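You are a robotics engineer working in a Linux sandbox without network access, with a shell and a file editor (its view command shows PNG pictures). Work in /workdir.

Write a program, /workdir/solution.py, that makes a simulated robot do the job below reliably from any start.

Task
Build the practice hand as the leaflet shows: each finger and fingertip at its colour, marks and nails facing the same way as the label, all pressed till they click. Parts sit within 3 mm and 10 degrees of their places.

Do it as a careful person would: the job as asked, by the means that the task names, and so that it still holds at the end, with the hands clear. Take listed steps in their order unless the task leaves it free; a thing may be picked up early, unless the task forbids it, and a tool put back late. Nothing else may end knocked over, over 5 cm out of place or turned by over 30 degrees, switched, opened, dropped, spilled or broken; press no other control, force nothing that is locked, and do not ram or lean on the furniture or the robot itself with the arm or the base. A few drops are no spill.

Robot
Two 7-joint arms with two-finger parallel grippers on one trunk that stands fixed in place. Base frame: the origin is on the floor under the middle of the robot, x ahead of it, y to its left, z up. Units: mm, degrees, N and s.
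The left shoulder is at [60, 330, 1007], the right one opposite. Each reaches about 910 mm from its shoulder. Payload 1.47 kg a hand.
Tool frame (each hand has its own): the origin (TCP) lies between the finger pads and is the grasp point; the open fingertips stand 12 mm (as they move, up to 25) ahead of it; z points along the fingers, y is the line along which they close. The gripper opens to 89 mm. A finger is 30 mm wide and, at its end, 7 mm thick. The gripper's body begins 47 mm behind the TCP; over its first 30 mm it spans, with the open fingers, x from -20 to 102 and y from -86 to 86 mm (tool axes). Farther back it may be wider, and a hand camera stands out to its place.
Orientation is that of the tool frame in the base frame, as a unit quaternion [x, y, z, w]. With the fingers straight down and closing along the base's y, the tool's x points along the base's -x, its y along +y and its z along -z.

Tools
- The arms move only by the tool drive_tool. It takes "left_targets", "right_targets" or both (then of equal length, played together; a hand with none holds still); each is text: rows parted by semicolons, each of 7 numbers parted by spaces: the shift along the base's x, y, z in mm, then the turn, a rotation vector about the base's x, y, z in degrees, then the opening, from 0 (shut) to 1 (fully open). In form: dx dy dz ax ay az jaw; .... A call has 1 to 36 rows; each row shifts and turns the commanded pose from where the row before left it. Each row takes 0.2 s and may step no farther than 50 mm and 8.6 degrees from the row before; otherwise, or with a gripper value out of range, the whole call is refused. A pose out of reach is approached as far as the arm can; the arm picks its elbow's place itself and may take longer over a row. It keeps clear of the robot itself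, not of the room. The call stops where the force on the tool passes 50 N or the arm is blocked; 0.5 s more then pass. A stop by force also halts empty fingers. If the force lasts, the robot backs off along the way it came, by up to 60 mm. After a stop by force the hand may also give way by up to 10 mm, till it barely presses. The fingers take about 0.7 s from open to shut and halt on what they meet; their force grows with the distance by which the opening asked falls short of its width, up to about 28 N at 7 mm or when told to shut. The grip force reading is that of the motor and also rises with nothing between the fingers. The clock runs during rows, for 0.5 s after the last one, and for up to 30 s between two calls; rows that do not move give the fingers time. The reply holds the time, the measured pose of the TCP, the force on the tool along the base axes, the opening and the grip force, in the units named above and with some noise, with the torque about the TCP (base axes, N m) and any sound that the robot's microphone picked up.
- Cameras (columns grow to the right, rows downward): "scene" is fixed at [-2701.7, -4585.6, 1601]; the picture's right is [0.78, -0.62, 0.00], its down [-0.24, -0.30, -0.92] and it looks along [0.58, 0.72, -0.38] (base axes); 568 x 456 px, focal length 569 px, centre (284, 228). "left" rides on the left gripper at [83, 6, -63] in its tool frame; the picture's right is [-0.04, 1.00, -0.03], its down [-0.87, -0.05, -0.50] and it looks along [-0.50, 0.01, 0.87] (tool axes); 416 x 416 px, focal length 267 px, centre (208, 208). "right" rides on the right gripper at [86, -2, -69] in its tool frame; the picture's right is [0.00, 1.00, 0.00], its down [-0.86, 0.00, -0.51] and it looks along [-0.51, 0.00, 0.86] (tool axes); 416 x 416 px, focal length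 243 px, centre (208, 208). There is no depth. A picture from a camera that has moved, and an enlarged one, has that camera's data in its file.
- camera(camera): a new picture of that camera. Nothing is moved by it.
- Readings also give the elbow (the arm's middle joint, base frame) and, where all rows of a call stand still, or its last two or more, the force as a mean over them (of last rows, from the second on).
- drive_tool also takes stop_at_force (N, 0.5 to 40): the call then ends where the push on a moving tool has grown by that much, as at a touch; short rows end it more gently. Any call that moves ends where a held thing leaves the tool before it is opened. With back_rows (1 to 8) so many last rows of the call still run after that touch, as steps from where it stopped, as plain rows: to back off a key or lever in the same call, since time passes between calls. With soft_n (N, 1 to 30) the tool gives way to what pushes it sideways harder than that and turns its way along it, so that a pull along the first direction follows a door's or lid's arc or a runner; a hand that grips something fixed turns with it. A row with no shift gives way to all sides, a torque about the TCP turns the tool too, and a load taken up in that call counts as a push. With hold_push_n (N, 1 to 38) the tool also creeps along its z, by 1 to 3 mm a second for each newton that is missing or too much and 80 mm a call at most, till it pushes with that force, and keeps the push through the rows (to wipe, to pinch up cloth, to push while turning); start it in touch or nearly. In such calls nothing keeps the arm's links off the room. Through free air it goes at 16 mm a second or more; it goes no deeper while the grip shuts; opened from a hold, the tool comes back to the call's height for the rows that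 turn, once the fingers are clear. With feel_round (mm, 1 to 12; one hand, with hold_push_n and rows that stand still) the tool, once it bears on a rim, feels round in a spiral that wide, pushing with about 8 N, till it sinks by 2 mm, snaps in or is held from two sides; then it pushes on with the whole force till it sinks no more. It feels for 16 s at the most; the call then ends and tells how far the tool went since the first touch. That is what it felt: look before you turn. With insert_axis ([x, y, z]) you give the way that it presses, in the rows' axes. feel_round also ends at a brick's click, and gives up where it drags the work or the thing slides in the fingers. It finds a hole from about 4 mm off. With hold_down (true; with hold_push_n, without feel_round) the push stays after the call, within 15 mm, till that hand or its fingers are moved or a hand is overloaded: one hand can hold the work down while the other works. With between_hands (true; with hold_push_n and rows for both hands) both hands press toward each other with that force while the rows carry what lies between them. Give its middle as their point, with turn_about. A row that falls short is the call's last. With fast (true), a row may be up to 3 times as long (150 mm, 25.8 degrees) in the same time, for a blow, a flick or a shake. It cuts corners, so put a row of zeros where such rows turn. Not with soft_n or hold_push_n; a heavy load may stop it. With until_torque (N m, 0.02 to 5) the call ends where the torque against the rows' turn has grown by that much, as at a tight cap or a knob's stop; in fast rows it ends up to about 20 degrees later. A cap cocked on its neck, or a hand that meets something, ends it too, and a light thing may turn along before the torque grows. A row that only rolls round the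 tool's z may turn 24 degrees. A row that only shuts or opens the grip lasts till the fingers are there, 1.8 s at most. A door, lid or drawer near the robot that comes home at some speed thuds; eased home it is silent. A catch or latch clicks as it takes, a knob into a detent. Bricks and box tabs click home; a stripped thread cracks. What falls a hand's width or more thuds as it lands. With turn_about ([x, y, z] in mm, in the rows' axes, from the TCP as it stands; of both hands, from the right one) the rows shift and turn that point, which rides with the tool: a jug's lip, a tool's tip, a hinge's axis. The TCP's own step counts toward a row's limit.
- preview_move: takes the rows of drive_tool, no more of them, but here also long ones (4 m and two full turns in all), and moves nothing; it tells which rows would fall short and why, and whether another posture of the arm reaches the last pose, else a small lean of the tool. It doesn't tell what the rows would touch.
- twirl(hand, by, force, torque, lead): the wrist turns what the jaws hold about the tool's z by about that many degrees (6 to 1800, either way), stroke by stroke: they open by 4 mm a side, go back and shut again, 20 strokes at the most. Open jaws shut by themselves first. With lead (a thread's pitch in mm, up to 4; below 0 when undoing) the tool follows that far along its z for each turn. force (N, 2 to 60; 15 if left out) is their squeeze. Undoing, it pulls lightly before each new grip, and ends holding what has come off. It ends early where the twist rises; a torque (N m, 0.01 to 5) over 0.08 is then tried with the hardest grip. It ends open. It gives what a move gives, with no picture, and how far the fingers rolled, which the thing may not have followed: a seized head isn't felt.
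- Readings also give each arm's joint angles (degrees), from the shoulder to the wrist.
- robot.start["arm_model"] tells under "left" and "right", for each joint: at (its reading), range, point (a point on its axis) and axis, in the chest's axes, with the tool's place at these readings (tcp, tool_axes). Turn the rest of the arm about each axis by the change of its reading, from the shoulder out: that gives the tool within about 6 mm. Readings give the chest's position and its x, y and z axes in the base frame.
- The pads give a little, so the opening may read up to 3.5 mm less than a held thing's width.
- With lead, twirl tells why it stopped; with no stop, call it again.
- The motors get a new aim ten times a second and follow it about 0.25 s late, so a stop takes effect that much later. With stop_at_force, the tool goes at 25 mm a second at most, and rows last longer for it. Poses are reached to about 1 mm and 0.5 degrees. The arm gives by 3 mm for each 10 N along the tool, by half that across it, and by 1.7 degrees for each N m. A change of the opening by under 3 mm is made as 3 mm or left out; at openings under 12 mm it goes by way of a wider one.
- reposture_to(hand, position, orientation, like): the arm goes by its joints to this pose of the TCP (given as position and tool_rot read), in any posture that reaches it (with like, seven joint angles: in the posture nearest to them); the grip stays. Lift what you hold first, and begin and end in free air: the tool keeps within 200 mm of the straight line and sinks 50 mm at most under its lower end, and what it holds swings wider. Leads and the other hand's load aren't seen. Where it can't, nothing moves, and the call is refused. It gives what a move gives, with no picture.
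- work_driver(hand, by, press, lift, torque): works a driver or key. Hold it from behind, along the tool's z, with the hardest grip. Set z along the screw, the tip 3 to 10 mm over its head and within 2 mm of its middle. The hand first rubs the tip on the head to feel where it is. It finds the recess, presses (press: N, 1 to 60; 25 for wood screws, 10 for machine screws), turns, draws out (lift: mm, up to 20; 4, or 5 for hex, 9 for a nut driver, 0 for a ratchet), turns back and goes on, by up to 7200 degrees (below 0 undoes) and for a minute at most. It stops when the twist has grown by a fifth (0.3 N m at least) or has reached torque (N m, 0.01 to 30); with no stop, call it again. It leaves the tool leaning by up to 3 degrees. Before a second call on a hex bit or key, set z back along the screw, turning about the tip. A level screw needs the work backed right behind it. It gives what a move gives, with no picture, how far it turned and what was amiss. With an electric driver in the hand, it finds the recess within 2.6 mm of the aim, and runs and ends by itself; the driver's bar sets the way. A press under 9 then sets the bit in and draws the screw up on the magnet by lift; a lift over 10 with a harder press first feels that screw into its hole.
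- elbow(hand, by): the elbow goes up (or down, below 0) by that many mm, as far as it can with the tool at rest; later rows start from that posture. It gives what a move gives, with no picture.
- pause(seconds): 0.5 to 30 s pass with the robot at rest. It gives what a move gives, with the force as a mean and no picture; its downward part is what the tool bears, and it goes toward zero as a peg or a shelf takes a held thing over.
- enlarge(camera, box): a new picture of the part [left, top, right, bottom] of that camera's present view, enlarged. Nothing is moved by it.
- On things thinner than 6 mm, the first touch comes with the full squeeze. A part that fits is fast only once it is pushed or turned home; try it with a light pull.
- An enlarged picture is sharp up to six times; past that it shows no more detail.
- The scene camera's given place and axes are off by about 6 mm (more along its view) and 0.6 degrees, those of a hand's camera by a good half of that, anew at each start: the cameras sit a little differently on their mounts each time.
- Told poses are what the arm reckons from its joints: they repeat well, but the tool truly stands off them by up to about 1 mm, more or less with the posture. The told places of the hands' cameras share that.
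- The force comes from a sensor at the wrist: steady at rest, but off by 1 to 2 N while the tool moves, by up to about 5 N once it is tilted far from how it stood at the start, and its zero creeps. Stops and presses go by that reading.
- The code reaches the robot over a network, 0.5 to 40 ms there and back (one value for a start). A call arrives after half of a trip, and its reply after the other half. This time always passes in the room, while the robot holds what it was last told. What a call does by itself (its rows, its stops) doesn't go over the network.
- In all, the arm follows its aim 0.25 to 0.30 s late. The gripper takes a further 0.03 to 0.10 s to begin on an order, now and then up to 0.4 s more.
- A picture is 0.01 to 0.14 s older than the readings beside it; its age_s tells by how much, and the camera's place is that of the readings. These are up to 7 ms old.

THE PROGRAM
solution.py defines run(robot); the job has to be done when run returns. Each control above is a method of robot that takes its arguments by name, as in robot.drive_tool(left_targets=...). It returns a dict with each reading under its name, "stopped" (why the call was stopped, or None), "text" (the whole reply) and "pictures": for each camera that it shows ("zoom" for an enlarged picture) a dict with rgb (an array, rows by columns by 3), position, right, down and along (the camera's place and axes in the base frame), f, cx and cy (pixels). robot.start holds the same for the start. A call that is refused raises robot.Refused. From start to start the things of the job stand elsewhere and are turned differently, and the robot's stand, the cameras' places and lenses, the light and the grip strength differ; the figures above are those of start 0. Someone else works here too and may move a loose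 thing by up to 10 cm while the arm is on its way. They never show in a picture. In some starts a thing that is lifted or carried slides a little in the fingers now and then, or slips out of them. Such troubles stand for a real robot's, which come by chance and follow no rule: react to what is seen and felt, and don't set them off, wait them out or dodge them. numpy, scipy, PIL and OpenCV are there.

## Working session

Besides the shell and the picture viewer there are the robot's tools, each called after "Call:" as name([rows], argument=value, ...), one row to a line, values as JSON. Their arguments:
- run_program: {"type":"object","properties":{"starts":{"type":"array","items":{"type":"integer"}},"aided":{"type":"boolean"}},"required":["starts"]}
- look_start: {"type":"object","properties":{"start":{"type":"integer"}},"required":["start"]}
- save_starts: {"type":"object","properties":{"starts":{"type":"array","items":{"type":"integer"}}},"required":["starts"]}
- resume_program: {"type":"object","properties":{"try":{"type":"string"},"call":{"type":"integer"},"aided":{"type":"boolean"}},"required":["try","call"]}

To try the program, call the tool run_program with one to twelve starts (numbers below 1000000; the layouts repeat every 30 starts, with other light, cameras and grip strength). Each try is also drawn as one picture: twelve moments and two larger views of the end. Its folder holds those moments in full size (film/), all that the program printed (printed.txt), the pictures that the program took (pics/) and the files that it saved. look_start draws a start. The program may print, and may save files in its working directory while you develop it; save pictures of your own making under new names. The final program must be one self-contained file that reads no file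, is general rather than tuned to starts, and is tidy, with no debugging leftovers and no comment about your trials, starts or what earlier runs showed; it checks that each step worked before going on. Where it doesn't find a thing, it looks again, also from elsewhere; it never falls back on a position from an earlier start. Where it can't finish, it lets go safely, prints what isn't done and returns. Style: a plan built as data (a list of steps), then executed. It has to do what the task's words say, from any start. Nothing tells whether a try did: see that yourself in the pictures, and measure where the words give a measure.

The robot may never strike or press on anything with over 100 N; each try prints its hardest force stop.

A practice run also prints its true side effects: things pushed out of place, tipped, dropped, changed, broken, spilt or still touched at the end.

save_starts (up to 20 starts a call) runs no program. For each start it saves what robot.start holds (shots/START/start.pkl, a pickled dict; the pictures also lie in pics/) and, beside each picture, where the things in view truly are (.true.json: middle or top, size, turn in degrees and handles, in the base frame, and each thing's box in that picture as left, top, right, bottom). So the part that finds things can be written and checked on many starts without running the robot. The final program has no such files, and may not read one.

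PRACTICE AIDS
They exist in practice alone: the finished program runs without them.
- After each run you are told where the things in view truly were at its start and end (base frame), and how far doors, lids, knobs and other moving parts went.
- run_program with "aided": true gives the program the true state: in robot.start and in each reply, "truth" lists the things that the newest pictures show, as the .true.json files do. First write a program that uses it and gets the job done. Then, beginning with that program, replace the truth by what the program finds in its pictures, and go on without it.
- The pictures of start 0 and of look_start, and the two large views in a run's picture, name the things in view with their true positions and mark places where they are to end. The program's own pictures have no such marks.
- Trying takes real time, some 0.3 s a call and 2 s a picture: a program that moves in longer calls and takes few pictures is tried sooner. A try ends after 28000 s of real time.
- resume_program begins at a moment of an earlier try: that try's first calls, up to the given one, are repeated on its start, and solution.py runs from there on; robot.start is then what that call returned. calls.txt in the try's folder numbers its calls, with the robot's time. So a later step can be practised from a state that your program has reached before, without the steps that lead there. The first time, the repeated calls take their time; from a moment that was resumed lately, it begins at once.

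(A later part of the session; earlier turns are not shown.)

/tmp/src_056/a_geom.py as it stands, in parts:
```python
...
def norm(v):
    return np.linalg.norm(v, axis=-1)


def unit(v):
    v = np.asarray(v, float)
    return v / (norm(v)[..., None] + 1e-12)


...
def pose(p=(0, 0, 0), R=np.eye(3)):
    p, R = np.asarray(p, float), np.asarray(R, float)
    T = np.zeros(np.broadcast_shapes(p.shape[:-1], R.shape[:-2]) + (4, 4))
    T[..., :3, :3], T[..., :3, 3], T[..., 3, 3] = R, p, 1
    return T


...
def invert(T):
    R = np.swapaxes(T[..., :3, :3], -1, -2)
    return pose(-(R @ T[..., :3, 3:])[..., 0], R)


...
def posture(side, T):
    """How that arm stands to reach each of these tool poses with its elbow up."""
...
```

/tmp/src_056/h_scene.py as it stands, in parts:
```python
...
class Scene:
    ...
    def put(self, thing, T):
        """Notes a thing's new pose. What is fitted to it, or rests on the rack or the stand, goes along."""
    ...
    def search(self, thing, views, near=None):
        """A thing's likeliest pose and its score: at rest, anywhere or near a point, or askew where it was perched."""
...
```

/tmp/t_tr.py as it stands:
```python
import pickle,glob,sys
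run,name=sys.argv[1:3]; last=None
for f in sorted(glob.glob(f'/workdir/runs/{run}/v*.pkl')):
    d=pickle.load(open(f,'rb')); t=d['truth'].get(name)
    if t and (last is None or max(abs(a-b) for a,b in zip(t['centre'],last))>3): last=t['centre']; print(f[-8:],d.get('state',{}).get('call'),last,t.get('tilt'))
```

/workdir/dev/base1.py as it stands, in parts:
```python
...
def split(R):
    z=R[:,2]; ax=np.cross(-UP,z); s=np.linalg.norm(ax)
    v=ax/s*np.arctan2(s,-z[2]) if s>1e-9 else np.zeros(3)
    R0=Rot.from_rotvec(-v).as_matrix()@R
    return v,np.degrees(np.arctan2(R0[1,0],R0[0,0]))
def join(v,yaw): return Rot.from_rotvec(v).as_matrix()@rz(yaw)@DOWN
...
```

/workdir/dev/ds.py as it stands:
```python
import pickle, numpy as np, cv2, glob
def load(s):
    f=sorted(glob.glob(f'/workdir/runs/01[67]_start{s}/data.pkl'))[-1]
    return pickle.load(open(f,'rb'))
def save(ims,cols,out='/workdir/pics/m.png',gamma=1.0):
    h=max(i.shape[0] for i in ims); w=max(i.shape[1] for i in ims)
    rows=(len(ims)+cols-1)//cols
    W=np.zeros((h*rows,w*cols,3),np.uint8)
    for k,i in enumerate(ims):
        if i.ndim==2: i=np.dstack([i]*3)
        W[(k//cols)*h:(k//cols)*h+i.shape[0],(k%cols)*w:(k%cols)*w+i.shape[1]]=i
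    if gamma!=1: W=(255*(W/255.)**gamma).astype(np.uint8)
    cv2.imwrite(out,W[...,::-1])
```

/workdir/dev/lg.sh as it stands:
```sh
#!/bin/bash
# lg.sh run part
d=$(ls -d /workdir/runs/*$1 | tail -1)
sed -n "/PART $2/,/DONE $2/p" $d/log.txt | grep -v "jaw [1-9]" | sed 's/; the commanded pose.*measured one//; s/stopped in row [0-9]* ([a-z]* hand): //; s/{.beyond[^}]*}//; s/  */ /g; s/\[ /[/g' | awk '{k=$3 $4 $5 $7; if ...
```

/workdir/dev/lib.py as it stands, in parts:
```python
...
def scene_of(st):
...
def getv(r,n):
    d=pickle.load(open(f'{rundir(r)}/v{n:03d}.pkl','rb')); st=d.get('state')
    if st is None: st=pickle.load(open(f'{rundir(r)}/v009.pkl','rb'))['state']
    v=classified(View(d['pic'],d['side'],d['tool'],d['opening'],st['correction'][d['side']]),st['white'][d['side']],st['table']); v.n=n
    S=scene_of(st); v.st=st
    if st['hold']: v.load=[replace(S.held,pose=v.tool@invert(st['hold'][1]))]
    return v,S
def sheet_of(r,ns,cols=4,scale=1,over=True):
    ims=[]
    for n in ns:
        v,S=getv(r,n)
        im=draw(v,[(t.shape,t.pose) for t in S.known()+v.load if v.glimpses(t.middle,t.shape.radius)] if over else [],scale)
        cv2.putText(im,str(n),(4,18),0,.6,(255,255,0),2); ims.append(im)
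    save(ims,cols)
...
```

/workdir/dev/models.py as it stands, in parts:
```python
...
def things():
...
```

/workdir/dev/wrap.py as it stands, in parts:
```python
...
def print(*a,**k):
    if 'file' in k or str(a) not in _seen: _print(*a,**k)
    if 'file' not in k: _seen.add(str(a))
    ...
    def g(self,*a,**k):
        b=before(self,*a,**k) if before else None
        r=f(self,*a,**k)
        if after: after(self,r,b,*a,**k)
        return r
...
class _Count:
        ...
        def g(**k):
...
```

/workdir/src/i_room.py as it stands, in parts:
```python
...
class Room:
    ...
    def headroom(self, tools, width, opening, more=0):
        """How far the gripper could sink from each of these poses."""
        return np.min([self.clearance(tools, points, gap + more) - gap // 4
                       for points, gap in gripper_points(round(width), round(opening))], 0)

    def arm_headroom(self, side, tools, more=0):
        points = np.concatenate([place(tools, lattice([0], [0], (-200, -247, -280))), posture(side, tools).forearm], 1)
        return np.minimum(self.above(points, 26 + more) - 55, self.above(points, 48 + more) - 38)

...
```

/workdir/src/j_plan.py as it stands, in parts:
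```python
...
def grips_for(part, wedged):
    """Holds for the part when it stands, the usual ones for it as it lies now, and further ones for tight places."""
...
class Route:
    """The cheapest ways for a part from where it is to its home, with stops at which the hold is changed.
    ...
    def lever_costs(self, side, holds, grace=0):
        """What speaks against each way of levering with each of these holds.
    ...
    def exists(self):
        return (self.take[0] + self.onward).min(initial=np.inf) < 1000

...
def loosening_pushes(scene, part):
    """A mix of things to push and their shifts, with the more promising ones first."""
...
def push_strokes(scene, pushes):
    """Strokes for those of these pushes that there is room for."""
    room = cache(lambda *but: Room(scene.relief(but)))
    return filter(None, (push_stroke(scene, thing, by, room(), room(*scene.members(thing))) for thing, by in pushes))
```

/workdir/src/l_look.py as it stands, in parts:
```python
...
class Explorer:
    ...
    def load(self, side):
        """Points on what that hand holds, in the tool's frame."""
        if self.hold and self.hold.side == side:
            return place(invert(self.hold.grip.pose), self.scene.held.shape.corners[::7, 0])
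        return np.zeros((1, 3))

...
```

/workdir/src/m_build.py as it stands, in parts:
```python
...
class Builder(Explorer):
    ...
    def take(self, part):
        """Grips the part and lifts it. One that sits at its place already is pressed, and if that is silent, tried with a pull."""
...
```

```bash
cd /workdir && sed -n 405,430p runs/058_start172/log.txt | cut -c1-200; grep -E "^(56[6-9]|57[0-6]) " runs/058_start172/trace.txt
```

```text
 1300 c551   feel -1.1 {'beyond': np.float64(4.407397868051705)} off [ 0.1  0.1 -1.1] F [-0.3 -0.1  0.5]
 1302 c553   jaw 0 -> 16.8 F [ 0.3 -0.4 -0.2]
 1302 c554   inhand v127 0.58 d[-0.3 -0.5 -0. ] r[-0.7  1.4  0.4] err[-1  0 -1]
 1307 c556  next home [625.  -19.2 958.3] z[  0   0 100] yaw148 lean 2 twist 119 cam high
 1315 c558   see v128 stand 0.56  d[-0.1 -0.2 -0.3] r[0.  0.  0.2] 
 1318 c560   inhand v129 0.54 d[0.8 0.1 0.1] r[ 0.4 -2.6 -0.2] err[ 0  0 -1]
 1318 c560   refine purple finger d[-0.  -0.1 -0.3] r[0.1 0.  0. ]
 1323 c562   feel 7.8 {'beyond': 2, 'slow': 30} off [0.3 0.6 7.8] F [ 0.3 -0.4  0.6]
 1326 c563   push 10  moved [-0.9 -0.4 -2.8] 0.5deg F [-0.5  0.   6.4] op 16.8
 1326 c564    ! ['heard: snap']
 1329 c564   push 16  moved [ 0.   0.  -4.7] 0.3deg F [-1.  -0.1 15.3] op 16.8
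 1332 c565   push 3  moved [ 0.  -0.1  0. ] 0.4deg F [1.3 1.4 2.9] op 16.8
 1334 c566   jaw 33 -> 32.3 F [-0.1  0.1  0.4]
 1336 c567 DONE purple tip
 1338 c569   jaw 0 -> 0.0 F [-0.1 -0.2  0.3]
 1348 c571   feel None {'beyond': 0} off [ 0.1 -0.   0. ] F [-0.7  0.   0.2]
 1348 c572    STOP 22 stopped in row 12 (right hand): the force on the tool passed its limit at 50 N (the readings are from after the stop); the commanded pose is now the m
 1356 c574  HUNT stand [638.5 -22.5 790.8]
 1356 c575    REPOSTURE [26 18  0 97  0 65 76] got [27 18 -1 97  0 65 76] [564.3, -83.7, 948.0] 
 1360 c577   jaw 89 -> 88.8 F [-0.4 -0.2  0.3]
 1371 c583   see v132 stand 0.72  d[1.2 3.1 0.8] r[ 0.   0.  -0.2] 
 1371 c583  PUSHED stand [9.2 7.7 0. ] [1.  0.6 0.8]
 1374 c584   jaw 0 -> 0.0 F [-0.3 -0.8  0.3]
 1386 c587   feel None {'beyond': 0} off [-0.5 -0.2  0.3] F [-0.3  0.  -0.1]
 1395 c591  HUNT stand [648.4 -21.8 791.5]
 1396 c592    UNWIND spare -17 [556.1 -43.3 836.5]
566 drive right [624.4, -19.2, 983.5] [  20   38   16   62  -11   81 -114] [-0.1, 0.1, 0.4] 32.3
567 drive right [624.4, -19.4, 1031.0] [  21   40   16   50  -11   91 -115] [-0.1, 0.0, 0.2] 32.3
568 drive right [624.3, -19.3, 1036.1] [  21   41   16   49  -11   92 -115] [-0.2, 0.0, -0.1] 32.3
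569 drive right [624.2, -19.6, 1036.3] [  22   41   16   48  -11   92 -115] [-0.1, -0.2, 0.3] 0.0
570 drive right [562.0, -84.0, 830.6] [ 30  18  -4 126   7  16  71] [-0.4, -0.1, 0.1] 0.0
571 drive right [561.8, -84.2, 796.7] [ 30  23  -3 126   8  11  70] [-0.7, 0.0, 0.2] 0.0
572 drive right [577.6, -71.3, 798.8] [ 31  25  -4 122   7  14  71] [-1.0, -0.7, 0.1] 0.0
573 drive right [564.0, -82.9, 798.6] [ 30  23  -4 126   7  12  70] [0.0, -0.1, 0.4] 0.0
574 drive right [564.0, -83.3, 828.2] [ 31  19  -5 126   6  16  71] [-0.2, 0.1, -0.2] 0.0
575 repos right [564.3, -83.7, 948.0] [27 18 -1 97  0 65 76] [-0.3, -0.2, 0.5] 0.0
576 drive right [563.8, -83.6, 981.8] [27 17 -1 93  0 70 76] [-0.4, -0.3, -0.1] 0.0
```

```bash
cd /workdir && export OMP_NUM_THREADS=1 && cat > /tmp/t_208.py <<'E'
exec(open('/workdir/dev/lib.py').read())
sheet_of('058_start208',[61,86,87,88],4,1)
v,S=getv('058_start208',89)
p=S.things['pink finger']
t=time.time(); R=Route(S,p); print(R.exists(),len(R.grips),np.isfinite(R.take[0]).sum(),np.isfinite(R.put[1]).sum(),time.time()-t)
P=loosening_pushes(S,p)
from collections import Counter
print(Counter(t.name for t,b in P))
t=time.time(); st=list(push_strokes(S,P)); print(Counter(s.thing.name for s in st),time.time()-t)
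for n,th in S.things.items():
    if th.pose is not None: print(n,th.middle,th.lying,th.upright,th.pose[:3,2], (invert(S.things['rack'].pose)@th.pose)[:3,3])
E
python3 /tmp/t_208.py; python3 /tmp/t_tr.py 058_start208 "pink fingertip";  python3 /tmp/t_tr.py 058_start208 "plastic little finger"
```

```text
False 336 0 347 0.7570068836212158
Counter({'pink finger': 23})
Counter() 2.093275785446167
rack [ 703.75 -253.01  774.5 ] False True [-0.  0.  1.] [0. 0. 0.]
stand [685.06  -0.8  789.37] False True [-0.  0.  1.] [-246.9   -54.52    1.46]
palm [671.13   8.26 846.32] False True [-0.  0.  1.] [-246.96  -54.5    25.46]
palm board [744.03 178.91 767.89] False True [0. 0. 1.] [-433.24  -21.89   -0.2 ]
red finger [628.6   35.74 873.62] False True [-0.  0.  1.] [-275.07 -115.33   93.44]
yellow finger [655.78  18.21 925.72] False True [-0.  0.  1.] [-261.62  -85.75  137.45]
teal finger [675.08   5.73 930.29] False True [-0.  0.  1.] [-252.02  -64.85  137.45]
purple finger [ 750.48 -209.48  810.12] False True [ 0. -0.  1.] [-49.76  40.08  19.52]
pink finger [ 716.12 -257.09  780.28] True False [ 0.45  0.89 -0.  ] [19.29  7.12 15.31]
red tip [ 690.96 -317.53  779.65] True False [-0.87  0.5  -0.01] [72.18 12.82 15.06]
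yellow tip [ 638.06 -198.49  779.34] True False [ 0.4   0.92 -0.03] [-27.62 -77.09  15.12]
teal tip [ 640.97 -118.49  779.78] True False [0.97 0.25 0.  ] [-117.22  -97.41   15.01]
purple tip [ 665.83 -325.63  779.52] True False [ 0.3  -0.95  0.03] [ 61.68 -35.04  14.2 ]
pink tip [ 698.58 -247.79  788.08] False True [ 0.01 -0.    1.  ] [-4.58 -6.27  5.6 ]
v001.pkl None [670.0, -231.0, 781.0] 90
v027.pkl 113 [698.0, -246.0, 790.0] 0
v001.pkl None [710.0, -249.0, 781.0] 90
v027.pkl 113 [715.0, -255.0, 782.0] 91
```

View /workdir/pics/m.png

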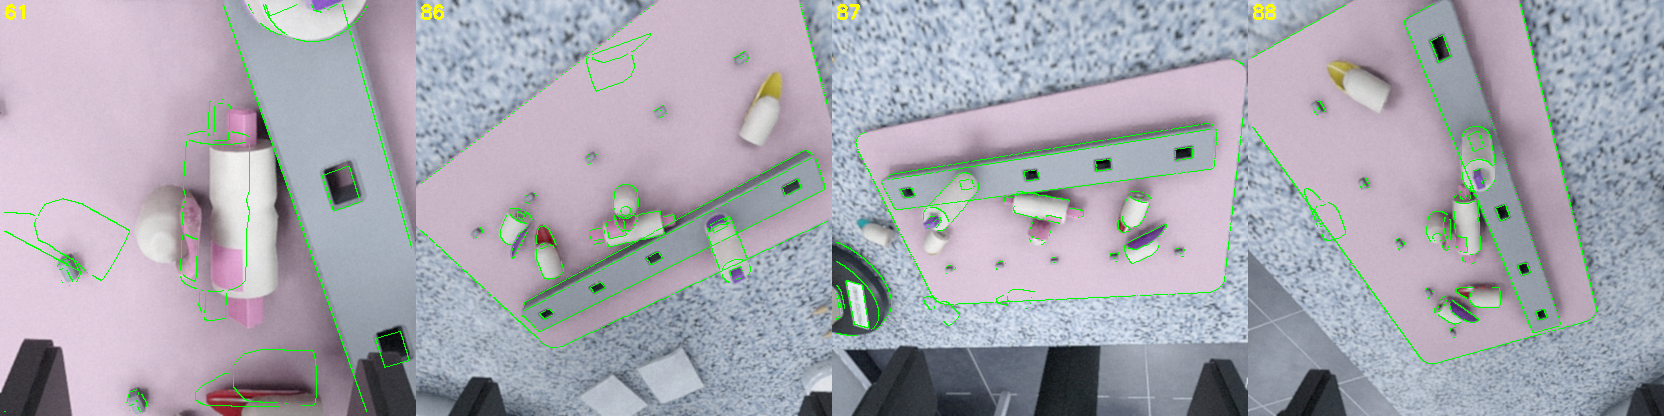

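```bash
cd /workdir && export OMP_NUM_THREADS=1 && cat src/c_things.py && cat dev/t_drops.py && timeout 500 python3 dev/t_drops.py | tail -90
```

```text
# ---------------------------------------------------------------- the kit

FINGER_LENGTH = {'red': 34, 'yellow': 50, 'teal': 59, 'purple': 54, 'pink': 39}
SOCKETS = {'red': (-67, 0, 68), 'yellow': (-34.5, 0, 112), 'teal': (-11.5, 0, 112),
           'purple': (11.5, 0, 112), 'pink': (34.5, 0, 112)}
RACK_HOLES = [(x, 40, 19) for x in range(-100, 101, 50)]
BOARD_THICKNESS = 6
FOOT_RADIUS, FOOT_HEIGHT = 62, 18
PALM_POST = Shape(block('grey', (-29, -6, 0), (29, 6, 18)))
UPRIGHT = np.eye(3)[None]
ON_ITS_SIDE = turn(90 * EX) @ turn(np.arange(0, 360, 15)[:, None] * UP)


def finger_shape(colour):
    length = FINGER_LENGTH[colour]
    heights, radii = length * np.array([0, 0.37, 0.5, 0.58, 0.66, 1]), (9.05, 8.55, 9, 7.9, 8.7, 8)
    mark = sheet([arc(z, np.interp(z, heights, radii) + 0.15, 47) for z in (2.1, 14)])
    return Shape(solid('cream', list(map(circle, heights, radii))) + [(colour, mark)]
                 + peg(colour, 4.2, 2.95, 0, -12, 1) + peg(colour, 3.25, 1.9, length, length + 8.9, 0.65))


def tip_shape(colour):
    nail = [np.vstack([arc(z, 8.6, half_angle), arc(z, 7.6, half_angle)[::-1]])
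            for z, half_angle in ((3.3, 32), (8.5, 62), (18, 64), (26.2, 54), (32.1, 31), (35, 8))]
    return Shape(solid('cream', list(map(circle, (0, 15.2, 20.2, 23.5), (8, 8, 6.65, 3.1))))
                 + [(colour, tube(nail)), ('hole', lid(rectangle(0, 3.6, 2.3)[::-1]))])


def palm_shape():
    body = ((0, 27.9, 18.8), (18, 27.3, 19), (28, 28.7, 18.3), (45, 36.6, 17.5), (62, 43.1, 16.2),
            (80, 46.1, 15), (100, 47.2, 13.3), (112, 46.8, 12))
    ball = ((26, 8, 6.7, -20.6), (40, 20, 14, -39.3), (52, 23.3, 13.3, -53.9), (68, 16.5, 11.1, -63.6))
    return Shape(solid('cream', [oval(z, half_x, half_y, half_y) for z, half_x, half_y in body])
                 + solid('cream', [oval(z, half_x, half_y, half_y, x) for z, half_x, half_y, x in ball])
                 + [('hole', lid(rectangle(z, 4.7, 3.2, x))) for x, _, z in SOCKETS.values()]
                 + [('hole', lid(rectangle(0, 12.2, 7.2)[::-1]))])


def stand_shape():
    foot = (0, FOOT_RADIUS), (FOOT_HEIGHT - 3.5, FOOT_RADIUS), (FOOT_HEIGHT, FOOT_RADIUS - 3.8)
    return Shape(solid('black', [circle(z, radius, 48) for z, radius in foot])
                 + solid('grey', [oval(z, 29, 20, 18) for z in (FOOT_HEIGHT, 23)]) + peg('grey', 11.8, 6.7, 23, 46, 0.9)
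                 + [('white', lid(rectangle(FOOT_HEIGHT + 0.2, 32.3, 8.3, 0, -36.1)))])


def rack_shape():
    """The pink board, with its bar of holes for the fingers and its pins for the fingertips."""
    return Shape(solid('board', [oval(z, 135, 85, 12) for z in (0, BOARD_THICKNESS)])
                 + solid('grey', [oval(z, 118, 12.3, 2, 0, 40) for z in (BOARD_THICKNESS, 19)])
                 + [face for x, y, _ in RACK_HOLES for face in peg('grey', 3, 1.8, BOARD_THICKNESS, 13, 0.3, x, -y)]
                 + [('hole', lid(rectangle(z, 5, 3.45, x, y))) for x, y, z in RACK_HOLES])


def palm_board_shape():
    return Shape(solid('grey', [oval(z, 90, 60, 12) for z in (0, BOARD_THICKNESS)]))


@dataclass(eq=False)
class Thing:
    """Something on the table. A part belongs at its seat on its base, and goes that deep in.

    The signs tell where to look for it: (material, width of a square, least share of that square)."""
    name: str
    kind: str
    shape: Shape
    signs: list
    rests: np.ndarray
    base: object = None
    seat: tuple = None
    depth: float = 0
    pose: np.ndarray = None
    fitted: bool = False

    def __post_init__(self):
        corners = self.shape.corners.reshape(-1, 3)
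        self.hull = corners[np.unique((corners @ lattice(*[range(-2, 3)] * 3).T).argmax(0))]
        self.flat, self.round, self.pushed_by = self.base is None, self.kind in ('finger', 'tip'), np.zeros(3)

    @property
    def middle(self):
        return point(self.pose, self.shape.middle)

    @property
    def upright(self):
        return self.pose[2, 2] > 0.93

    @property
    def lying(self):
        return self.round and not self.upright

    @property
    def home(self):
        return self.base.pose @ pose(self.seat)

    def spans(self, points):
        """Whether these points lie over this board or foot."""
        local = (points - self.pose[:3, 3]) @ self.pose[:3, :2]
        return norm(local) < FOOT_RADIUS - 2 if self.kind == 'stand' else np.all(abs(local) < self.shape.high[:2], -1)


def kit():
    """All known things by name, in the order in which they are best looked for."""
    stand = Thing('stand', 'stand', stand_shape(), [('white', 8, 0.6), ('black', 45, 0.5)], UPRIGHT, fitted=True)
    palm = Thing('palm', 'palm', palm_shape(), [('cream', 16, 0.85)], turn([0 * EX, 93 * EX, -93 * EX]), stand, (0, 0, 24), 22)
    things = [Thing('rack', 'board', rack_shape(), [('board', 30, 0.9)], UPRIGHT), stand, palm,
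              Thing('palm board', 'board', palm_board_shape(), [('grey', 25, 0.8)], UPRIGHT)]
    rests = np.concatenate([ON_ITS_SIDE, UPRIGHT.repeat(12, 0)])
    fingers = [Thing(f'{colour} finger', 'finger', finger_shape(colour), [(colour, 2, 0.4), ('cream', 22, 0.08)], rests,
                     palm, SOCKETS[colour], 12) for colour in COLOURS]
    tips = [Thing(f'{colour} tip', 'tip', tip_shape(colour), finger.signs, rests, finger, (0, 0, FINGER_LENGTH[colour]), 9)
            for colour, finger in zip(COLOURS, fingers)]
    return {thing.name: thing for thing in things + fingers + tips}
import re,glob,numpy as np,pickle
TN={'palm':'plastic palm','red finger':'plastic thumb','yellow finger':'plastic index finger','teal finger':'plastic long finger','purple finger':'plastic ring finger','pink finger':'plastic little finger',**{c+' tip':c+' fingertip' for c in 'red yellow teal pink purple'.split()}}
import sys; sys.path.insert(0,'dev')
from lib import ZONE
R=[]
for d in sorted(glob.glob('runs/0[3-9]*')):
    try: L=open(d+'/log.txt').read().splitlines()
    except: continue
    for i,l in enumerate(L):
        m=re.search(r'HUNT (\w+ ?\w*) \[([^\]]*)\]',l)
        if m and 'no longer' in L[i-1]:
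            name=m[1].strip(); p=np.array(m[2].split(),float)
            v=[re.search(r'see v(\d+)',x) for x in L[i:i+12]]; v=[int(x[1]) for x in v if x]
            try:
                D=pickle.load(open(f'{d}/v{v[0]:03d}.pkl','rb')); st=D['state']; a,b,c=st['inland']
                inl=lambda q: a+(b-a)*(q[0]-ZONE[0][0])/100+(c-a)*(q[1]-ZONE[0][1])/100
                q=None
                for k in range(v[0]-2,v[0]+25):
                    t=pickle.load(open(f'{d}/v{k:03d}.pkl','rb'))['truth'].get(TN[name])
                    if t: q=np.array(t['centre']); break
                R.append((round(p[2]-st['table']),name,d[5:],'inland %.0f'%inl(p),'went %.0f'%np.linalg.norm((q-p)[:2]) if q is not None else '?','FLOOR' if q is not None and q[2]<500 else ''))
            except Exception as e: R.append((round(p[2]-760),name,d[5:],'?'))
for r in sorted(R): print(*r)
print(len(glob.glob('runs/0[3-9]*/log.txt')))
43 red tip 056_start117 inland 49 went 39 
51 teal tip 050_start86 inland 213 went 56 
54 pink tip 049_start59 inland 184 went 463 FLOOR
57 yellow tip 034_start47 inland 120 went 29 
59 teal tip 031_start64 inland 213 went 16 
62 purple tip 056_start111 inland 116 went 19 
62 yellow finger 056_start142 inland 115 went 15 
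63 yellow tip 040_start135 inland 118 went 55 
66 pink tip 031_start69 inland 214 went 43 
67 pink tip 049_start50 inland 108 went 25 
68 teal tip 038_start70 inland 114 went 85 
68 yellow finger 037_start91 inland 167 went 38 
69 yellow tip 038_start70 inland 157 went 9 
70 palm 035_start91 inland 161 went 127 
70 pink finger 050_start85 inland 171 went 251 
70 pink tip 056_start110 inland 116 went 34 
70 yellow finger 058_start202 inland 108 went 28 
72 teal tip 035_start90 inland 151 went 47 
73 purple tip 040_start156 inland 127 went 77 
73 teal tip 034_start46 inland 115 went 3 
73 yellow finger 037_start47 inland 134 went 64 
74 purple tip 035_start106 inland 123 went 67 
75 yellow finger 038_start105 inland 48 went 15 
78 red finger 058_start202 inland 184 went 24 
79 palm 036_start64 inland 155 went 31 
81 red finger 031_start64 inland 197 went 15 
83 palm 056_start111 inland 49 went 7 
83 palm 058_start202 inland 98 went 71 
89 red finger 056_start142 inland 188 went 19 
90 red finger 037_start104 inland 108 went 251 
90 yellow tip 038_start93 inland 136 went 76 
94 yellow finger 049_start58 inland 249 went 104 
95 red finger 037_start92 inland 161 went 76 
98 yellow finger 034_start68 inland 162 went 107 
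99 pink finger 039_start127 inland 192 went 7 
100 red finger 037_start92 inland 167 went 116 
102 purple tip 050_start85 inland 167 went 56 
105 pink tip 034_start68 inland 97 went 28 
112 yellow finger 056_start115 inland 168 went 20 
114 purple finger 040_start137 inland 206 went 47 
124 purple finger 040_start137 inland 195 went 11 
130 yellow finger 037_start92 inland 169 went 9 
138 red finger 039_start127 inland 187 went 141 
138 yellow finger 034_start43 inland 122 went 12 
141 red tip 035_start90 inland 234 went 19 
142 yellow finger 037_start106 inland 165 went 76 
145 purple finger 037_start47 inland 215 went 91 
145 purple tip 039_start129 inland 96 went 36 
148 red finger 050_start85 inland 200 went 45 
151 purple tip 058_start143 inland 146 went 185 
152 teal tip 038_start77 inland 187 went 62 
152 yellow tip 039_start122 inland 137 went 148 
156 purple tip 038_start73 inland 124 went 79 
160 purple finger 037_start92 inland 153 went 92 
164 red tip 034_start46 inland 97 went 159 
165 pink finger 050_start82 inland 53 went 751 FLOOR
172 red finger 049_start59 inland 137 went 32 
179 pink finger 058_start145 inland 202 went 798 FLOOR
180 red tip 058_start143 inland 175 went 47 
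181 teal finger 035_start107 inland 163 went 31 
183 purple finger 058_start202 inland 150 went 79 
185 teal finger 035_start106 inland 170 went 109 
188 purple tip 056_start112 inland 100 went 320 FLOOR
195 yellow finger 038_start77 inland 151 went 84 
201 yellow tip 038_start70 inland 126 went 97 
207 purple tip 050_start85 inland 126 went 70 
213 pink finger 034_start68 inland 154 went 18 
213 pink finger 050_start86 inland 182 went 46 
217 red tip 037_start104 inland 120 went 54 
218 purple finger 035_start101 inland 146 went 18 
218 yellow tip 040_start133 inland 143 went 260 
240 pink finger 050_start82 inland 94 went 145 
270 pink tip 056_start117 inland 145 went 555 FLOOR
289 teal tip 050_start86 inland 137 went 63 
137
```

```bash
cd /workdir && for r in 058_start178 056_start118 056_start148; do echo == $r; dev/lg.sh $r "teal finger" | grep -E "grip|push" | head -10; done; for r in 058_start172 058_start202; do echo == $r; dev/lg.sh $r "pink finger" | grep -E "grip|push" | head -10; done
cat > /tmp/t_jolt.py <<'E'
import pickle,glob,sys,re,numpy as np
for run,part in [('058_start178','teal finger'),('058_start208','teal finger'),('056_start118','teal finger'),('056_start148','teal finger'),('058_start172','pink finger'),('058_start202','pink finger')]:
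    log=open(f'/workdir/runs/{run}/log.txt').read().split('PART '+part)[1]
    c=int(re.search(r'c(\d+)\s+push',log).group(1))
    before={};after={}
    for f in sorted(glob.glob(f'/workdir/runs/{run}/v*.pkl')):
        d=pickle.load(open(f,'rb')); k=d.get('state',{}).get('call',0)
        for n,t in d['truth'].items():
            if 'centre' not in t: continue
            if k<c: before[n]=t['centre']
            elif n not in after: after[n]=t['centre']
    print(run,{n.replace('plastic ','').replace('fingertip','tip'):int(np.linalg.norm(np.subtract(before[n],after[n]))) for n in before if n in after and np.linalg.norm(np.subtract(before[n],after[n]))>2})
E
python3 /tmp/t_jolt.py
```

```text
== 058_start178
223 c77 grip right w17 lean 10 twist 144 padend [0.2 -0.1 37.5] total 15.4
254 c88 push 24.0 moved [-0.2 -10.3 -0.7] 11.5deg F [-11.1 5.4 23.7] op 17.5
257 c89 push 24.0 moved [-1.1 -13.7 -1.4] 11.5deg F [-7.8 8.7 23. ] op 17.5
260 c90 push 24.0 moved [-1. -13.4 -3.7] 11.5deg F [-4.9 9.6 22.5] op 17.5
262 c91 push 24.0 moved [-1.5 -13.2 -4.5] 11.8deg F [-2.3 8.8 21.3] op 17.5
265 c92 push 23.074909935827066 moved [-1.1 -10.6 -7.8] 11.4deg F [0.8 7.8 19.3] op 17.3
267 c93 push 17.0 moved [-3. -13.4 -14.9] 11.4deg F [2. 2.1 6.9] op 17.3
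270 c94 push 2 moved [-2.2 -1.4 -0.7] 1.1deg F [0.8 0.5 2.8] op 17.3
299 c105 push 16 moved [0.5 -0.4 -1.5] 0.8deg F [-0.6 -0.5 15.5] op 17.3
302 c106 push 3 moved [-0.1 -0.4 0.1] 0.4deg F [2.3 1.1 3.5] op 17.3
== 056_start118
298 c109 grip right w17 lean 20 twist 143 padend [7.7 -4.5 40. ] total 17.6
333 c122 push 23.0 moved [-0.7 -12.1 -0.7] 12.3deg F [-8.9 5.4 21.5] op 17.6
336 c123 push 23.0 moved [-1.3 -13.6 -2.2] 12.1deg F [-7.9 7. 22.6] op 18.0
339 c124 push 23.0 moved [-1.2 -13.9 -3.9] 11.8deg F [-4.8 6.7 20.8] op 18.0
342 c125 push 23.0 moved [-1.5 -12.8 -5.9] 12.1deg F [-2.7 4.6 20.3] op 18.0
344 c126 push 17.98753072725607 moved [-1.4 -10.1 -8.7] 11.9deg F [0.2 2.7 14.1] op 17.6
347 c127 push 11.096330659271024 moved [-2.4 -9.2 -16.1] 12.4deg F [1. -0.7 5.4] op 17.3
350 c128 push 2 moved [-1.4 1.3 -0.9] 1.1deg F [0.4 -1. 2.4] op 17.3
375 c137 push 10 moved [-0.2 -0.4 -0.4] 0.6deg F [-0.3 -1.1 10.2] op 17.3
378 c138 push 10 it sank and bears again, or is held from two sides moved [-0.5 -0.1 -9.1] 0.3deg F [0.2 -0.5 1.7] op 17.3
== 056_start148
301 c108 grip right w17 lean 20 twist 143 padend [0.8 -0.5 40. ] total 17.9
316 c112 grip right w17 lean 21 twist 145 padend [7.7 -4.5 40. ] total 17.4
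332 c119 push 23.0 moved [-0.7 -12.7 -0.8] 12.3deg F [-10. 5.5 22. ] op 17.5
336 c120 push 23.0 moved [-1.2 -13.7 -2.4] 11.9deg F [-8.2 6.9 21.8] op 18.2
338 c121 push 23.0 moved [-1.2 -13.7 -3.8] 11.9deg F [-5.5 6.8 20.4] op 18.2
341 c122 push 23.0 moved [-1.1 -13. -6.2] 12.1deg F [-4.2 4.8 20.8] op 18.2
344 c123 push 18.005528569685904 moved [-1.4 -9.7 -8.7] 11.7deg F [-2.4 2.8 14.5] op 17.5
346 c124 push 11.108889030525221 moved [-2.1 -9.4 -17. ] 13.0deg F [0.7 -0.8 6.8] op 17.2
349 c125 push 2 moved [-1.3 0.9 -0.7] 0.9deg F [-0.1 -0.2 3. ] op 17.2
376 c134 push 10 moved [-0.1 -0.4 -9.2] 0.3deg F [0. 0.1 9.4] op 17.2
== 058_start172
697 c288 grip right w17 lean 10 twist -30 padend [7.5 -2. 23.5] total 14.1
720 c298 push 24.0 moved [0.1 -7.4 -0.8] 11.4deg F [-12.8 6.1 23.6] op 17.3
723 c299 push 24.0 moved [-1. -9.3 -0.8] 11.6deg F [-9. 9.2 23.7] op 17.9
726 c300 push 24.0 moved [-0.4 -9.3 -2.1] 11.7deg F [-5.4 12.7 24.3] op 18.4
728 c301 push 24.0 moved [-0.7 -8.5 -2.8] 11.5deg F [-2.8 13.3 23.7] op 19.2
730 c302 push 23.171533209449358 moved [-1.6 -7.8 -4.2] 11.3deg F [0.2 13.4 21. ] op 19.2
732 c303 push 17.0 moved [-1.8 -13.7 -5. ] 10.8deg F [0.7 6.7 13.7] op 19.2
736 c304 push 2 moved [-3.1 -2.5 -1.9] 1.2deg F [0. -0.3 1.3] op 16.8
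762 c315 push 16 moved [-0.5 0.5 -0.7] 1.3deg F [-1.3 -0.3 16.1] op 16.8
766 c316 push 25 moved [-0.2 -0.1 -0.2] 0.4deg F [-1.7 -0.6 25.1] op 16.8
== 058_start202
820 c353 grip right w17 lean 10 twist -30 padend [7.5 -2. 23.5] total 13.3
842 c363 push 24.0 moved [-0.5 -7.4 -0.7] 11.5deg F [-11.3 5.7 23.8] op 17.2
845 c364 push 24.0 moved [-1. -10.2 -0.7] 11.6deg F [-8.6 9.9 24.9] op 18.2
848 c365 push 24.0 moved [-0.6 -8.9 -2.1] 11.7deg F [-4.5 12.2 24.2] op 18.5
850 c366 push 24.0 moved [-1.1 -8.6 -3.1] 11.5deg F [-0.6 13.1 23. ] op 18.8
852 c367 push 23.077828806042547 moved [-1.9 -12.2 -3.9] 11.1deg F [0.6 9.6 20.8] op 19.5
854 c368 push 17.0 moved [-1.4 -7.4 -5.6] 11.4deg F [0.3 7.1 14.6] op 19.5
857 c369 push 2 moved [-0.9 -3.3 -3.2] 1.0deg F [-1.1 -0.9 3. ] op 16.8
882 c380 push 10 moved [-0.6 0.1 -8.8] 0.5deg F [-1. 0.2 9.5] op 16.8
885 c381 push 16 moved [-0.2 0.2 -0.9] 0.5deg F [-0.8 -1. 15.3] op 16.8
058_start178 {'index finger': 49, 'long finger': 27, 'ring finger': 5, 'little finger': 9, 'red tip': 20, 'yellow tip': 9, 'teal tip': 130, 'purple tip': 5, 'pink tip': 5, 'pink parts board': 5}
058_start208 {'index finger': 68, 'long finger': 25, 'ring finger': 5, 'little finger': 7, 'red tip': 15, 'yellow tip': 85, 'teal tip': 94, 'purple tip': 3, 'pink tip': 33, 'pink parts board': 3, 'cotton pad': 68}
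056_start118 {'index finger': 41, 'long finger': 386, 'ring finger': 10, 'little finger': 3, 'red tip': 12, 'yellow tip': 80, 'teal tip': 62, 'purple tip': 2, 'pink tip': 36, 'pink parts board': 2}
056_start148 {'index finger': 41, 'long finger': 385, 'ring finger': 99, 'little finger': 5, 'red tip': 15, 'yellow tip': 6, 'teal tip': 20, 'purple tip': 2, 'pink tip': 8, 'pink parts board': 2}
058_start172 {'ring finger': 9, 'little finger': 26, 'red tip': 7, 'yellow tip': 6, 'teal tip': 8, 'purple tip': 7, 'pink tip': 8, 'practice nail': 64, 'pink parts board': 8}
058_start202 {'ring finger': 7, 'little finger': 26, 'red tip': 6, 'yellow tip': 5, 'teal tip': 6, 'purple tip': 6, 'pink tip': 6, 'practice nail': 64, 'pink parts board': 6}
```

```bash
cd /workdir && export OMP_NUM_THREADS=1 && cat /tmp/t_lv2.py; cat > /tmp/t_lv3.py <<'E'
exec(open('/workdir/dev/lib.py').read())
for run in ['058_start208','058_start178','056_start118','056_start148']:
    st=pickle.load(open(f'/workdir/runs/{run}/s_teal_finger.pkl','rb')); S=scene_of(st); p=S.things['teal finger']
    R=Route(S,p); G=grips_for(p,True)[0]
    holds=np.array([g.pose for g in G]); own=np.array([g.cost for g in G])
    print(run,len(G),'stand',S.things['stand'].middle)
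    for way in R.levering:
        tools=way[:,None]@holds; along=unit(way[-1,:3,2]*(1,1,0)); shape=tools.shape[:2]
        if along[1]<0: continue
        arm=posture('right',tools)
        ease=arm.ease().reshape(shape).min(0); ah=R.room.arm_headroom('right',tools.reshape(-1,4,4)).reshape(shape).min(0)
        cl=R.room.headroom(tools,17,20,1).min(0)
        rho=np.degrees(np.arccos(abs(tools[0,:,:3,1]@along))); lean=np.degrees(np.arccos(-tools[0,:,2,2]))
        ok=(ease>0)&(ah>0)&(cl>-3)
        print(' ease',(ease>0).sum(),'arm',(ah>0).sum(),'clear',(cl>-3).sum(),'all',ok.sum())
        seen=set()
        for k in sorted(np.nonzero(ok)[0],key=lambda k:rho[k]+own[k]):
            key=(round(rho[k]/5),round(lean[k]))
            if key in seen: continue
            seen.add(key)
            if len(seen)<9: print('  rho %.0f lean %.0f own %.2f ease %.0f arm %.0f clear %.0f'%(rho[k],lean[k],own[k],ease[k],ah[k],cl[k]),'toolz',tools[0,k,:3,2],'x',tools[0,k,:3,0],R.lever_costs('right',holds[[k]]).ravel())
E
python3 /tmp/t_lv3.py; sed -n 1,223p src/a_geom.py | grep -n "def \|^[A-Z]" 
```

```text
import sys; sys.path.insert(0,'/workdir/dev')
from lib import *
for run,name in (('050_start82','pink finger'),('050_start88','teal finger'),('041_start22','pink finger')):
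  for f in glob.glob(f'/workdir/runs/0[45]*_start{run[-2:]}/s_{name.replace(" ","_")}.pkl')+glob.glob(f'/workdir/runs/0[45]*_start{int(run[-2:])-30}/s_{name.replace(" ","_")}.pkl'):
    st=pickle.load(open(f,'rb'))
    S=scene_of(st); part=S.things[name]; t=time.time(); R=Route(S,part); print(f,R.exists(),time.time()-t)
    if not R.exists(): continue
    side,g=R.first_grip(PARKED); c=R.lever_costs(side,g.pose[None]); way=R.levering[c.argmin()]; T=way@g.pose
    print(side,c.T,'rho',np.degrees(np.arccos(abs(T[0,:3,1]@R.rack[:3,0]))),'cover',6/g.cost,'lean',norm(lean_and_yaw(T)[0]),'clear',R.room.headroom(T,17,20,1),point(g.pose,25*UP),'j6',posture(side,T).joints[:,5],(R.take[0]+R.onward).min())
058_start208 1632 stand [654.23 -38.13 789.5 ]
 ease 342 arm 472 clear 207 all 133
  rho 13 lean 44 own 0.61 ease 101 arm 63 clear 1 toolz [ 0.69  0.06 -0.72] x [0.72 0.06 0.7 ] [6.62  inf]
  rho 28 lean 32 own 0.29 ease 5 arm 14 clear 4 toolz [ 0.5   0.18 -0.85] x [-0.8  -0.29 -0.53] [9.91  inf]
  rho 28 lean 44 own 0.29 ease 5 arm 94 clear 0 toolz [ 0.65  0.24 -0.72] x [-0.68 -0.25 -0.69] [9.83  inf]
  rho 28 lean 56 own 0.31 ease 5 arm 103 clear 2 toolz [ 0.78  0.28 -0.56] x [-0.52 -0.19 -0.83] [9.79  inf]
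  rho 43 lean 32 own 0.29 ease 35 arm 41 clear 2 toolz [ 0.43  0.3  -0.85] x [-0.69 -0.49 -0.53] [7.16  inf]
  rho 43 lean 44 own 0.29 ease 35 arm 121 clear 4 toolz [ 0.57  0.4  -0.72] x [-0.59 -0.41 -0.69] [9.99  inf]
  rho 43 lean 56 own 0.31 ease 36 arm 130 clear 11 toolz [ 0.68  0.48 -0.56] x [-0.46 -0.32 -0.83] [10.41   inf]
  rho 43 lean 20 own 0.41 ease 36 arm 1 clear 7 toolz [ 0.28  0.2  -0.94] x [-0.77 -0.54 -0.34] [9.72  inf]
058_start178 1632 stand [650.44 -30.53 789.51]
 ease 326 arm 448 clear 213 all 112
  rho 15 lean 44 own 0.61 ease 98 arm 68 clear -2 toolz [ 0.69  0.09 -0.72] x [0.71 0.09 0.7 ] [8.47  inf]
  rho 30 lean 32 own 0.29 ease 9 arm 19 clear 4 toolz [ 0.49  0.2  -0.85] x [-0.78 -0.32 -0.53] [9.71  inf]
  rho 30 lean 44 own 0.29 ease 9 arm 98 clear 2 toolz [ 0.64  0.26 -0.72] x [-0.66 -0.27 -0.69] [9.6 inf]
  rho 30 lean 56 own 0.31 ease 10 arm 105 clear 5 toolz [ 0.77  0.31 -0.56] x [-0.52 -0.21 -0.83] [9.63  inf]
  rho 45 lean 32 own 0.29 ease 39 arm 45 clear 2 toolz [ 0.42  0.32 -0.85] x [-0.67 -0.51 -0.53] [7.43  inf]
  rho 45 lean 44 own 0.29 ease 39 arm 124 clear 4 toolz [ 0.55  0.42 -0.72] x [-0.57 -0.44 -0.69] [10.26   inf]
  rho 45 lean 56 own 0.31 ease 40 arm 134 clear 11 toolz [ 0.66  0.5  -0.56] x [-0.44 -0.34 -0.83] [10.72   inf]
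  rho 45 lean 20 own 0.34 ease 30 arm 9 clear -3 toolz [ 0.27  0.2  -0.94] x [-0.75 -0.57 -0.34] [12.08   inf]
056_start118 1632 stand [649.32 -36.42 789.31]
 ease 341 arm 426 clear 260 all 112
  rho 13 lean 44 own 0.61 ease 100 arm 64 clear -2 toolz [ 0.69  0.07 -0.72] x [0.71 0.07 0.7 ] [8.15  inf]
  rho 28 lean 44 own 0.29 ease 6 arm 96 clear 1 toolz [ 0.65  0.24 -0.72] x [-0.67 -0.26 -0.7 ] [9.72  inf]
  rho 28 lean 56 own 0.31 ease 7 arm 102 clear 3 toolz [ 0.78  0.29 -0.56] x [-0.52 -0.2  -0.83] [9.7 inf]
  rho 28 lean 32 own 0.38 ease 6 arm 19 clear 4 toolz [ 0.5   0.19 -0.85] x [-0.79 -0.3  -0.53] [9.76  inf]
  rho 43 lean 32 own 0.29 ease 36 arm 42 clear 2 toolz [ 0.43  0.31 -0.85] x [-0.69 -0.5  -0.53] [7.18  inf]
  rho 43 lean 44 own 0.29 ease 36 arm 121 clear 4 toolz [ 0.57  0.4  -0.72] x [-0.58 -0.42 -0.7 ] [10. inf]
  rho 43 lean 56 own 0.31 ease 37 arm 131 clear 11 toolz [ 0.67  0.48 -0.56] x [-0.45 -0.33 -0.83] [10.44   inf]
  rho 43 lean 20 own 0.41 ease 37 arm 2 clear 7 toolz [ 0.28  0.2  -0.94] x [-0.76 -0.55 -0.34] [9.69  inf]
056_start148 1632 stand [650.64 -35.31 790.01]
 ease 326 arm 392 clear 195 all 110
  rho 14 lean 44 own 0.61 ease 98 arm 67 clear -1 toolz [ 0.69  0.08 -0.72] x [0.71 0.09 0.7 ] [8.08  inf]
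  rho 29 lean 32 own 0.29 ease 8 arm 17 clear 4 toolz [ 0.5   0.2  -0.85] x [-0.78 -0.32 -0.53] [9.7 inf]
  rho 29 lean 44 own 0.29 ease 8 arm 97 clear 2 toolz [ 0.65  0.26 -0.72] x [-0.66 -0.27 -0.7 ] [9.6 inf]
  rho 29 lean 56 own 0.31 ease 9 arm 105 clear 5 toolz [ 0.77  0.31 -0.56] x [-0.51 -0.21 -0.83] [9.63  inf]
  rho 44 lean 32 own 0.29 ease 38 arm 43 clear 2 toolz [ 0.43  0.32 -0.85] x [-0.68 -0.51 -0.53] [7.33  inf]
  rho 44 lean 44 own 0.29 ease 38 arm 124 clear 4 toolz [ 0.56  0.42 -0.72] x [-0.57 -0.43 -0.7 ] [10.16   inf]
  rho 44 lean 56 own 0.31 ease 39 arm 134 clear 11 toolz [ 0.67  0.5  -0.56] x [-0.44 -0.34 -0.83] [10.62   inf]
  rho 44 lean 20 own 0.34 ease 30 arm 7 clear 6 toolz [ 0.28  0.21 -0.94] x [-0.75 -0.56 -0.35] [9.21  inf]
3:The hand cameras find each thing by fitting its shape to the pictures, and map the height of all else on the table.
4:Each part is then taken home by the cheapest chain of grips, and pressed till it is heard to click.
5:The steps of the job are listed in PLAN, at the end.
7:Lengths are in mm, angles in degrees, forces in N. Poses are 4 x 4 matrices.
8:Every part has its own frame: z runs up along it, and its mark or nail faces -y.
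23:RANDOM = np.random.default_rng(0)
28:EX, EY, UP = np.eye(3)
29:TOOL_DOWN = np.diag([1.0, -1.0, -1.0])
32:def norm(v):
36:def unit(v):
41:def heading(degrees):
46:def bearing(v):
50:def turn(vector):
55:def rotvec(R):
59:def axes(z, x):
67:def pose(p=(0, 0, 0), R=np.eye(3)):
74:def spun(degrees, p=(0, 0, 0)):
79:def invert(T):
84:def place(T, points):
89:def point(T, p):
93:def shifted(T, by):
97:def apart(A, B):
102:def halfway(A, B):
106:def lattice(*ranges):
112:SIDES = ('left', 'right')
113:OTHER = {'left': 'right', 'right': 'left'}
114:SHOULDER = {'left': np.array([60.0, 330, 1007]), 'right': np.array([60.0, -330, 1007])}
115:MIRROR = {'left': np.array([-1, 1, -1, 1, -1, 1, -1]), 'right': np.ones(7)}
116:UPPER_ARM, UPPER_BEND = np.hypot(52.5, 293), np.arctan2(52.5, 293)
117:FOREARM, FORE_BEND = np.hypot(77.5, 342.5), np.arctan2(77.5, 342.5)
118:STRAIGHT_ELBOW = np.degrees(UPPER_BEND + FORE_BEND)
119:TOOL_LENGTH, WRIST_OFFSET = 247, 76
120:JOINT_AXES, JOINT_ZEROS = (UP, EY, UP, EY, -UP, EY, -UP), (0, 0, 0, 180, 0, 0, 0)
121:LINKS = (0, 0, 0), (0, 0, 0), (52.5, 0, 293), (77.5, 0, 0), (0, 0, -342.5), (WRIST_OFFSET, 0, 0), (0, 0, -TOOL_LENGTH)
123:FOREARM_CORE = np.vstack([lattice([0], [0], range(-240, 1, 60)), [(48, 0, 0), (48, 0, -60), (28, 0, -120)]])
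124:FULL_OPENING = 89
127:def tool_poses(side, joints):
134:def wrist_tipping(joints):
147:    def ease(self, grace=0):
152:def posture(side, T):
168:    def angle(a, b, about):
179:def lean_and_yaw(T):
186:def twist(side, T):
191:def glide(side, A, B, step):
202:def reach_to(points):
207:def within_reach(side, T):
219:def drawn_in(side, T):
```

```bash
cd /workdir && grep -c "STOP 22" runs/05[068]*/log.txt | grep -v ":0"; grep -h "PUSHED" runs/05[068]*/log.txt | wc -l; python3 - <<'E'
import re,glob,numpy as np
for d in sorted(glob.glob('/workdir/runs/05[68]*')):
    L=open(d+'/log.txt').read().splitlines(); T={int(l.split()[0]):l for l in open(d+'/trace.txt')}
    out=[]
    for i,l in enumerate(L):
        if 'PUSHED' in l:
            j=max(k for k in range(i) if 'feel' in L[k]); c=int(re.search(r'c(\d+)',L[j])[1])
            F=[np.linalg.norm(eval(re.findall(r'\[[^\]]*\]',T[k])[2])) for k in (c+1,c+2) if k in T]
            out.append(l.split()[3]+' '+'/'.join('%.0f'%f for f in F))
    print(d[-12:],out)
E
cat dev/x_wig.py | head -40
```

```text
runs/056_start142/log.txt:1
runs/058_start172/log.txt:1
58
056_start110 []
056_start111 []
056_start112 ['stand 10/11', 'stand 8/10', 'stand 6/9']
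056_start113 ['stand 9/12', 'yellow 0/0', 'pink 1/1', 'stand 12/12']
056_start114 ['pink 1/1']
056_start115 ['stand 10/12']
056_start116 []
056_start117 ['stand 10/15']
056_start118 ['stand 12/10', 'stand 10/9', 'stand 8/11', 'yellow 1/0', 'yellow 0/0']
056_start119 []
056_start142 ['stand 15/1', 'stand 9/10', 'stand 7/11']
056_start148 ['stand 9/10', 'stand 11/11', 'stand 8/10']
058_start140 []
058_start141 []
058_start143 ['stand 9/11', 'yellow 1/1', 'stand 9/10']
058_start144 ['pink 0/0', 'yellow 0/0']
058_start145 ['stand 10/10']
058_start146 []
058_start147 ['stand 0/1', 'stand 11/10']
058_start149 []
058_start172 ['stand 10/12', 'stand 9/11', 'stand 1/0', 'stand 16/12']
058_start178 ['stand 13/20']
058_start202 ['stand 10/10', 'stand 8/10', 'stand 7/10', 'stand 12/11']
058_start208 ['stand 10/10', 'stand 7/11', 'stand 10/11', 'stand 9/8']


def run(robot):
    np.set_printoptions(precision=2,suppress=True)
    A=Arms(robot); side='right'
    for s in SIDES:
        A.shift(s,(PARKED[s]-A.tool(s))[2,3]*UP,40); A.reposture(s,PARKED[s],posture(s,PARKED[s]).joints[0])
    A.slide(side,A.aimed(side,np.array([680,-280,770.]),330,0,5,0),40)
    def truth(): return {t['name']:t for t in robot.camera(camera=side)['truth']}
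    T=truth(); R=T['pink parts board']
    name,L=[(n,L) for n,L in (('plastic long finger',59),('plastic little finger',39)) if T[n]['tilt']<5 and abs(np.sin(np.radians(T[n]['yaw']-R['yaw'])))>.7][0]
    c=np.array(T[name]['centre']); F=spun(R['yaw']*1.,np.append(c[:2],R['centre'][2]+9.5)); R0=np.array(R['centre'])
    G=min([spun(90)@g.pose for g in GRIPS(L)],key=lambda G:abs(twist(side,F@G)))
    if L==39:
        P=F@pose((100,0,60))@spun(90)@pose(R=TOOL_DOWN); A.jaw[side]=34
        A.slide(side,shifted(P,60*UP),30); A.slide(side,P,10); A.set_jaw(side,0); A.shift(side,40*UP,10); A.slide(side,shifted(P,F[:3,:3]@(60,-120,-10)),30); A.set_jaw(side,34); A.shift(side,70*UP,20)

    def tell(w,st=''):
        r=A.reading; f,m=np.array(r['right_wrist_force'])@F[:3,:3],np.array(r['right_torque'])@F[:3,:3]; P=invert(F)@A.tool(side)@invert(G); T=truth()
        print(w,'F',f.round(),'op',r['right_opening'],'base',P[:3,3].round(1),rotvec(P[:3,:3]).round(),(st or '')[:40],
              *[((np.array(T[n]['centre'])-o).dot(F[:3,:3]).round().tolist(),T[n]['tilt']) for n,o in ((name,c),('pink parts board',R0)) if n in T])
    A.jaw[side]=34; A.slide(side,shifted(F@G,70*UP),30); A.slide(side,F@G,8,stop_at_force=8); A.set_jaw(side,0); tell('gripped')
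    def about(R,p,n,rise=0*UP,**k):
        S=invert(F)@A.commanded(side)
        return A.drive(side,[F@pose(np.add(p,s*rise),turn(s*R))@shifted(S,-np.array(p)) for s in np.arange(1,n+1)/n],**k)
    def push(n): return dict(hold_push_n=n,insert_axis=DOWNWARD)
    SEQ(A,side,about,push,tell,G,F,L)
    A.bear_down(side,2,soft=2); tell('eased')
    st=A.shift(side,8*UP,1.5,stop_at_force=8,still=4); tell('lift',st)
    A.slide(side,shifted(A.tool(side),-8*UP),1.5,stop_at_force=5)
```

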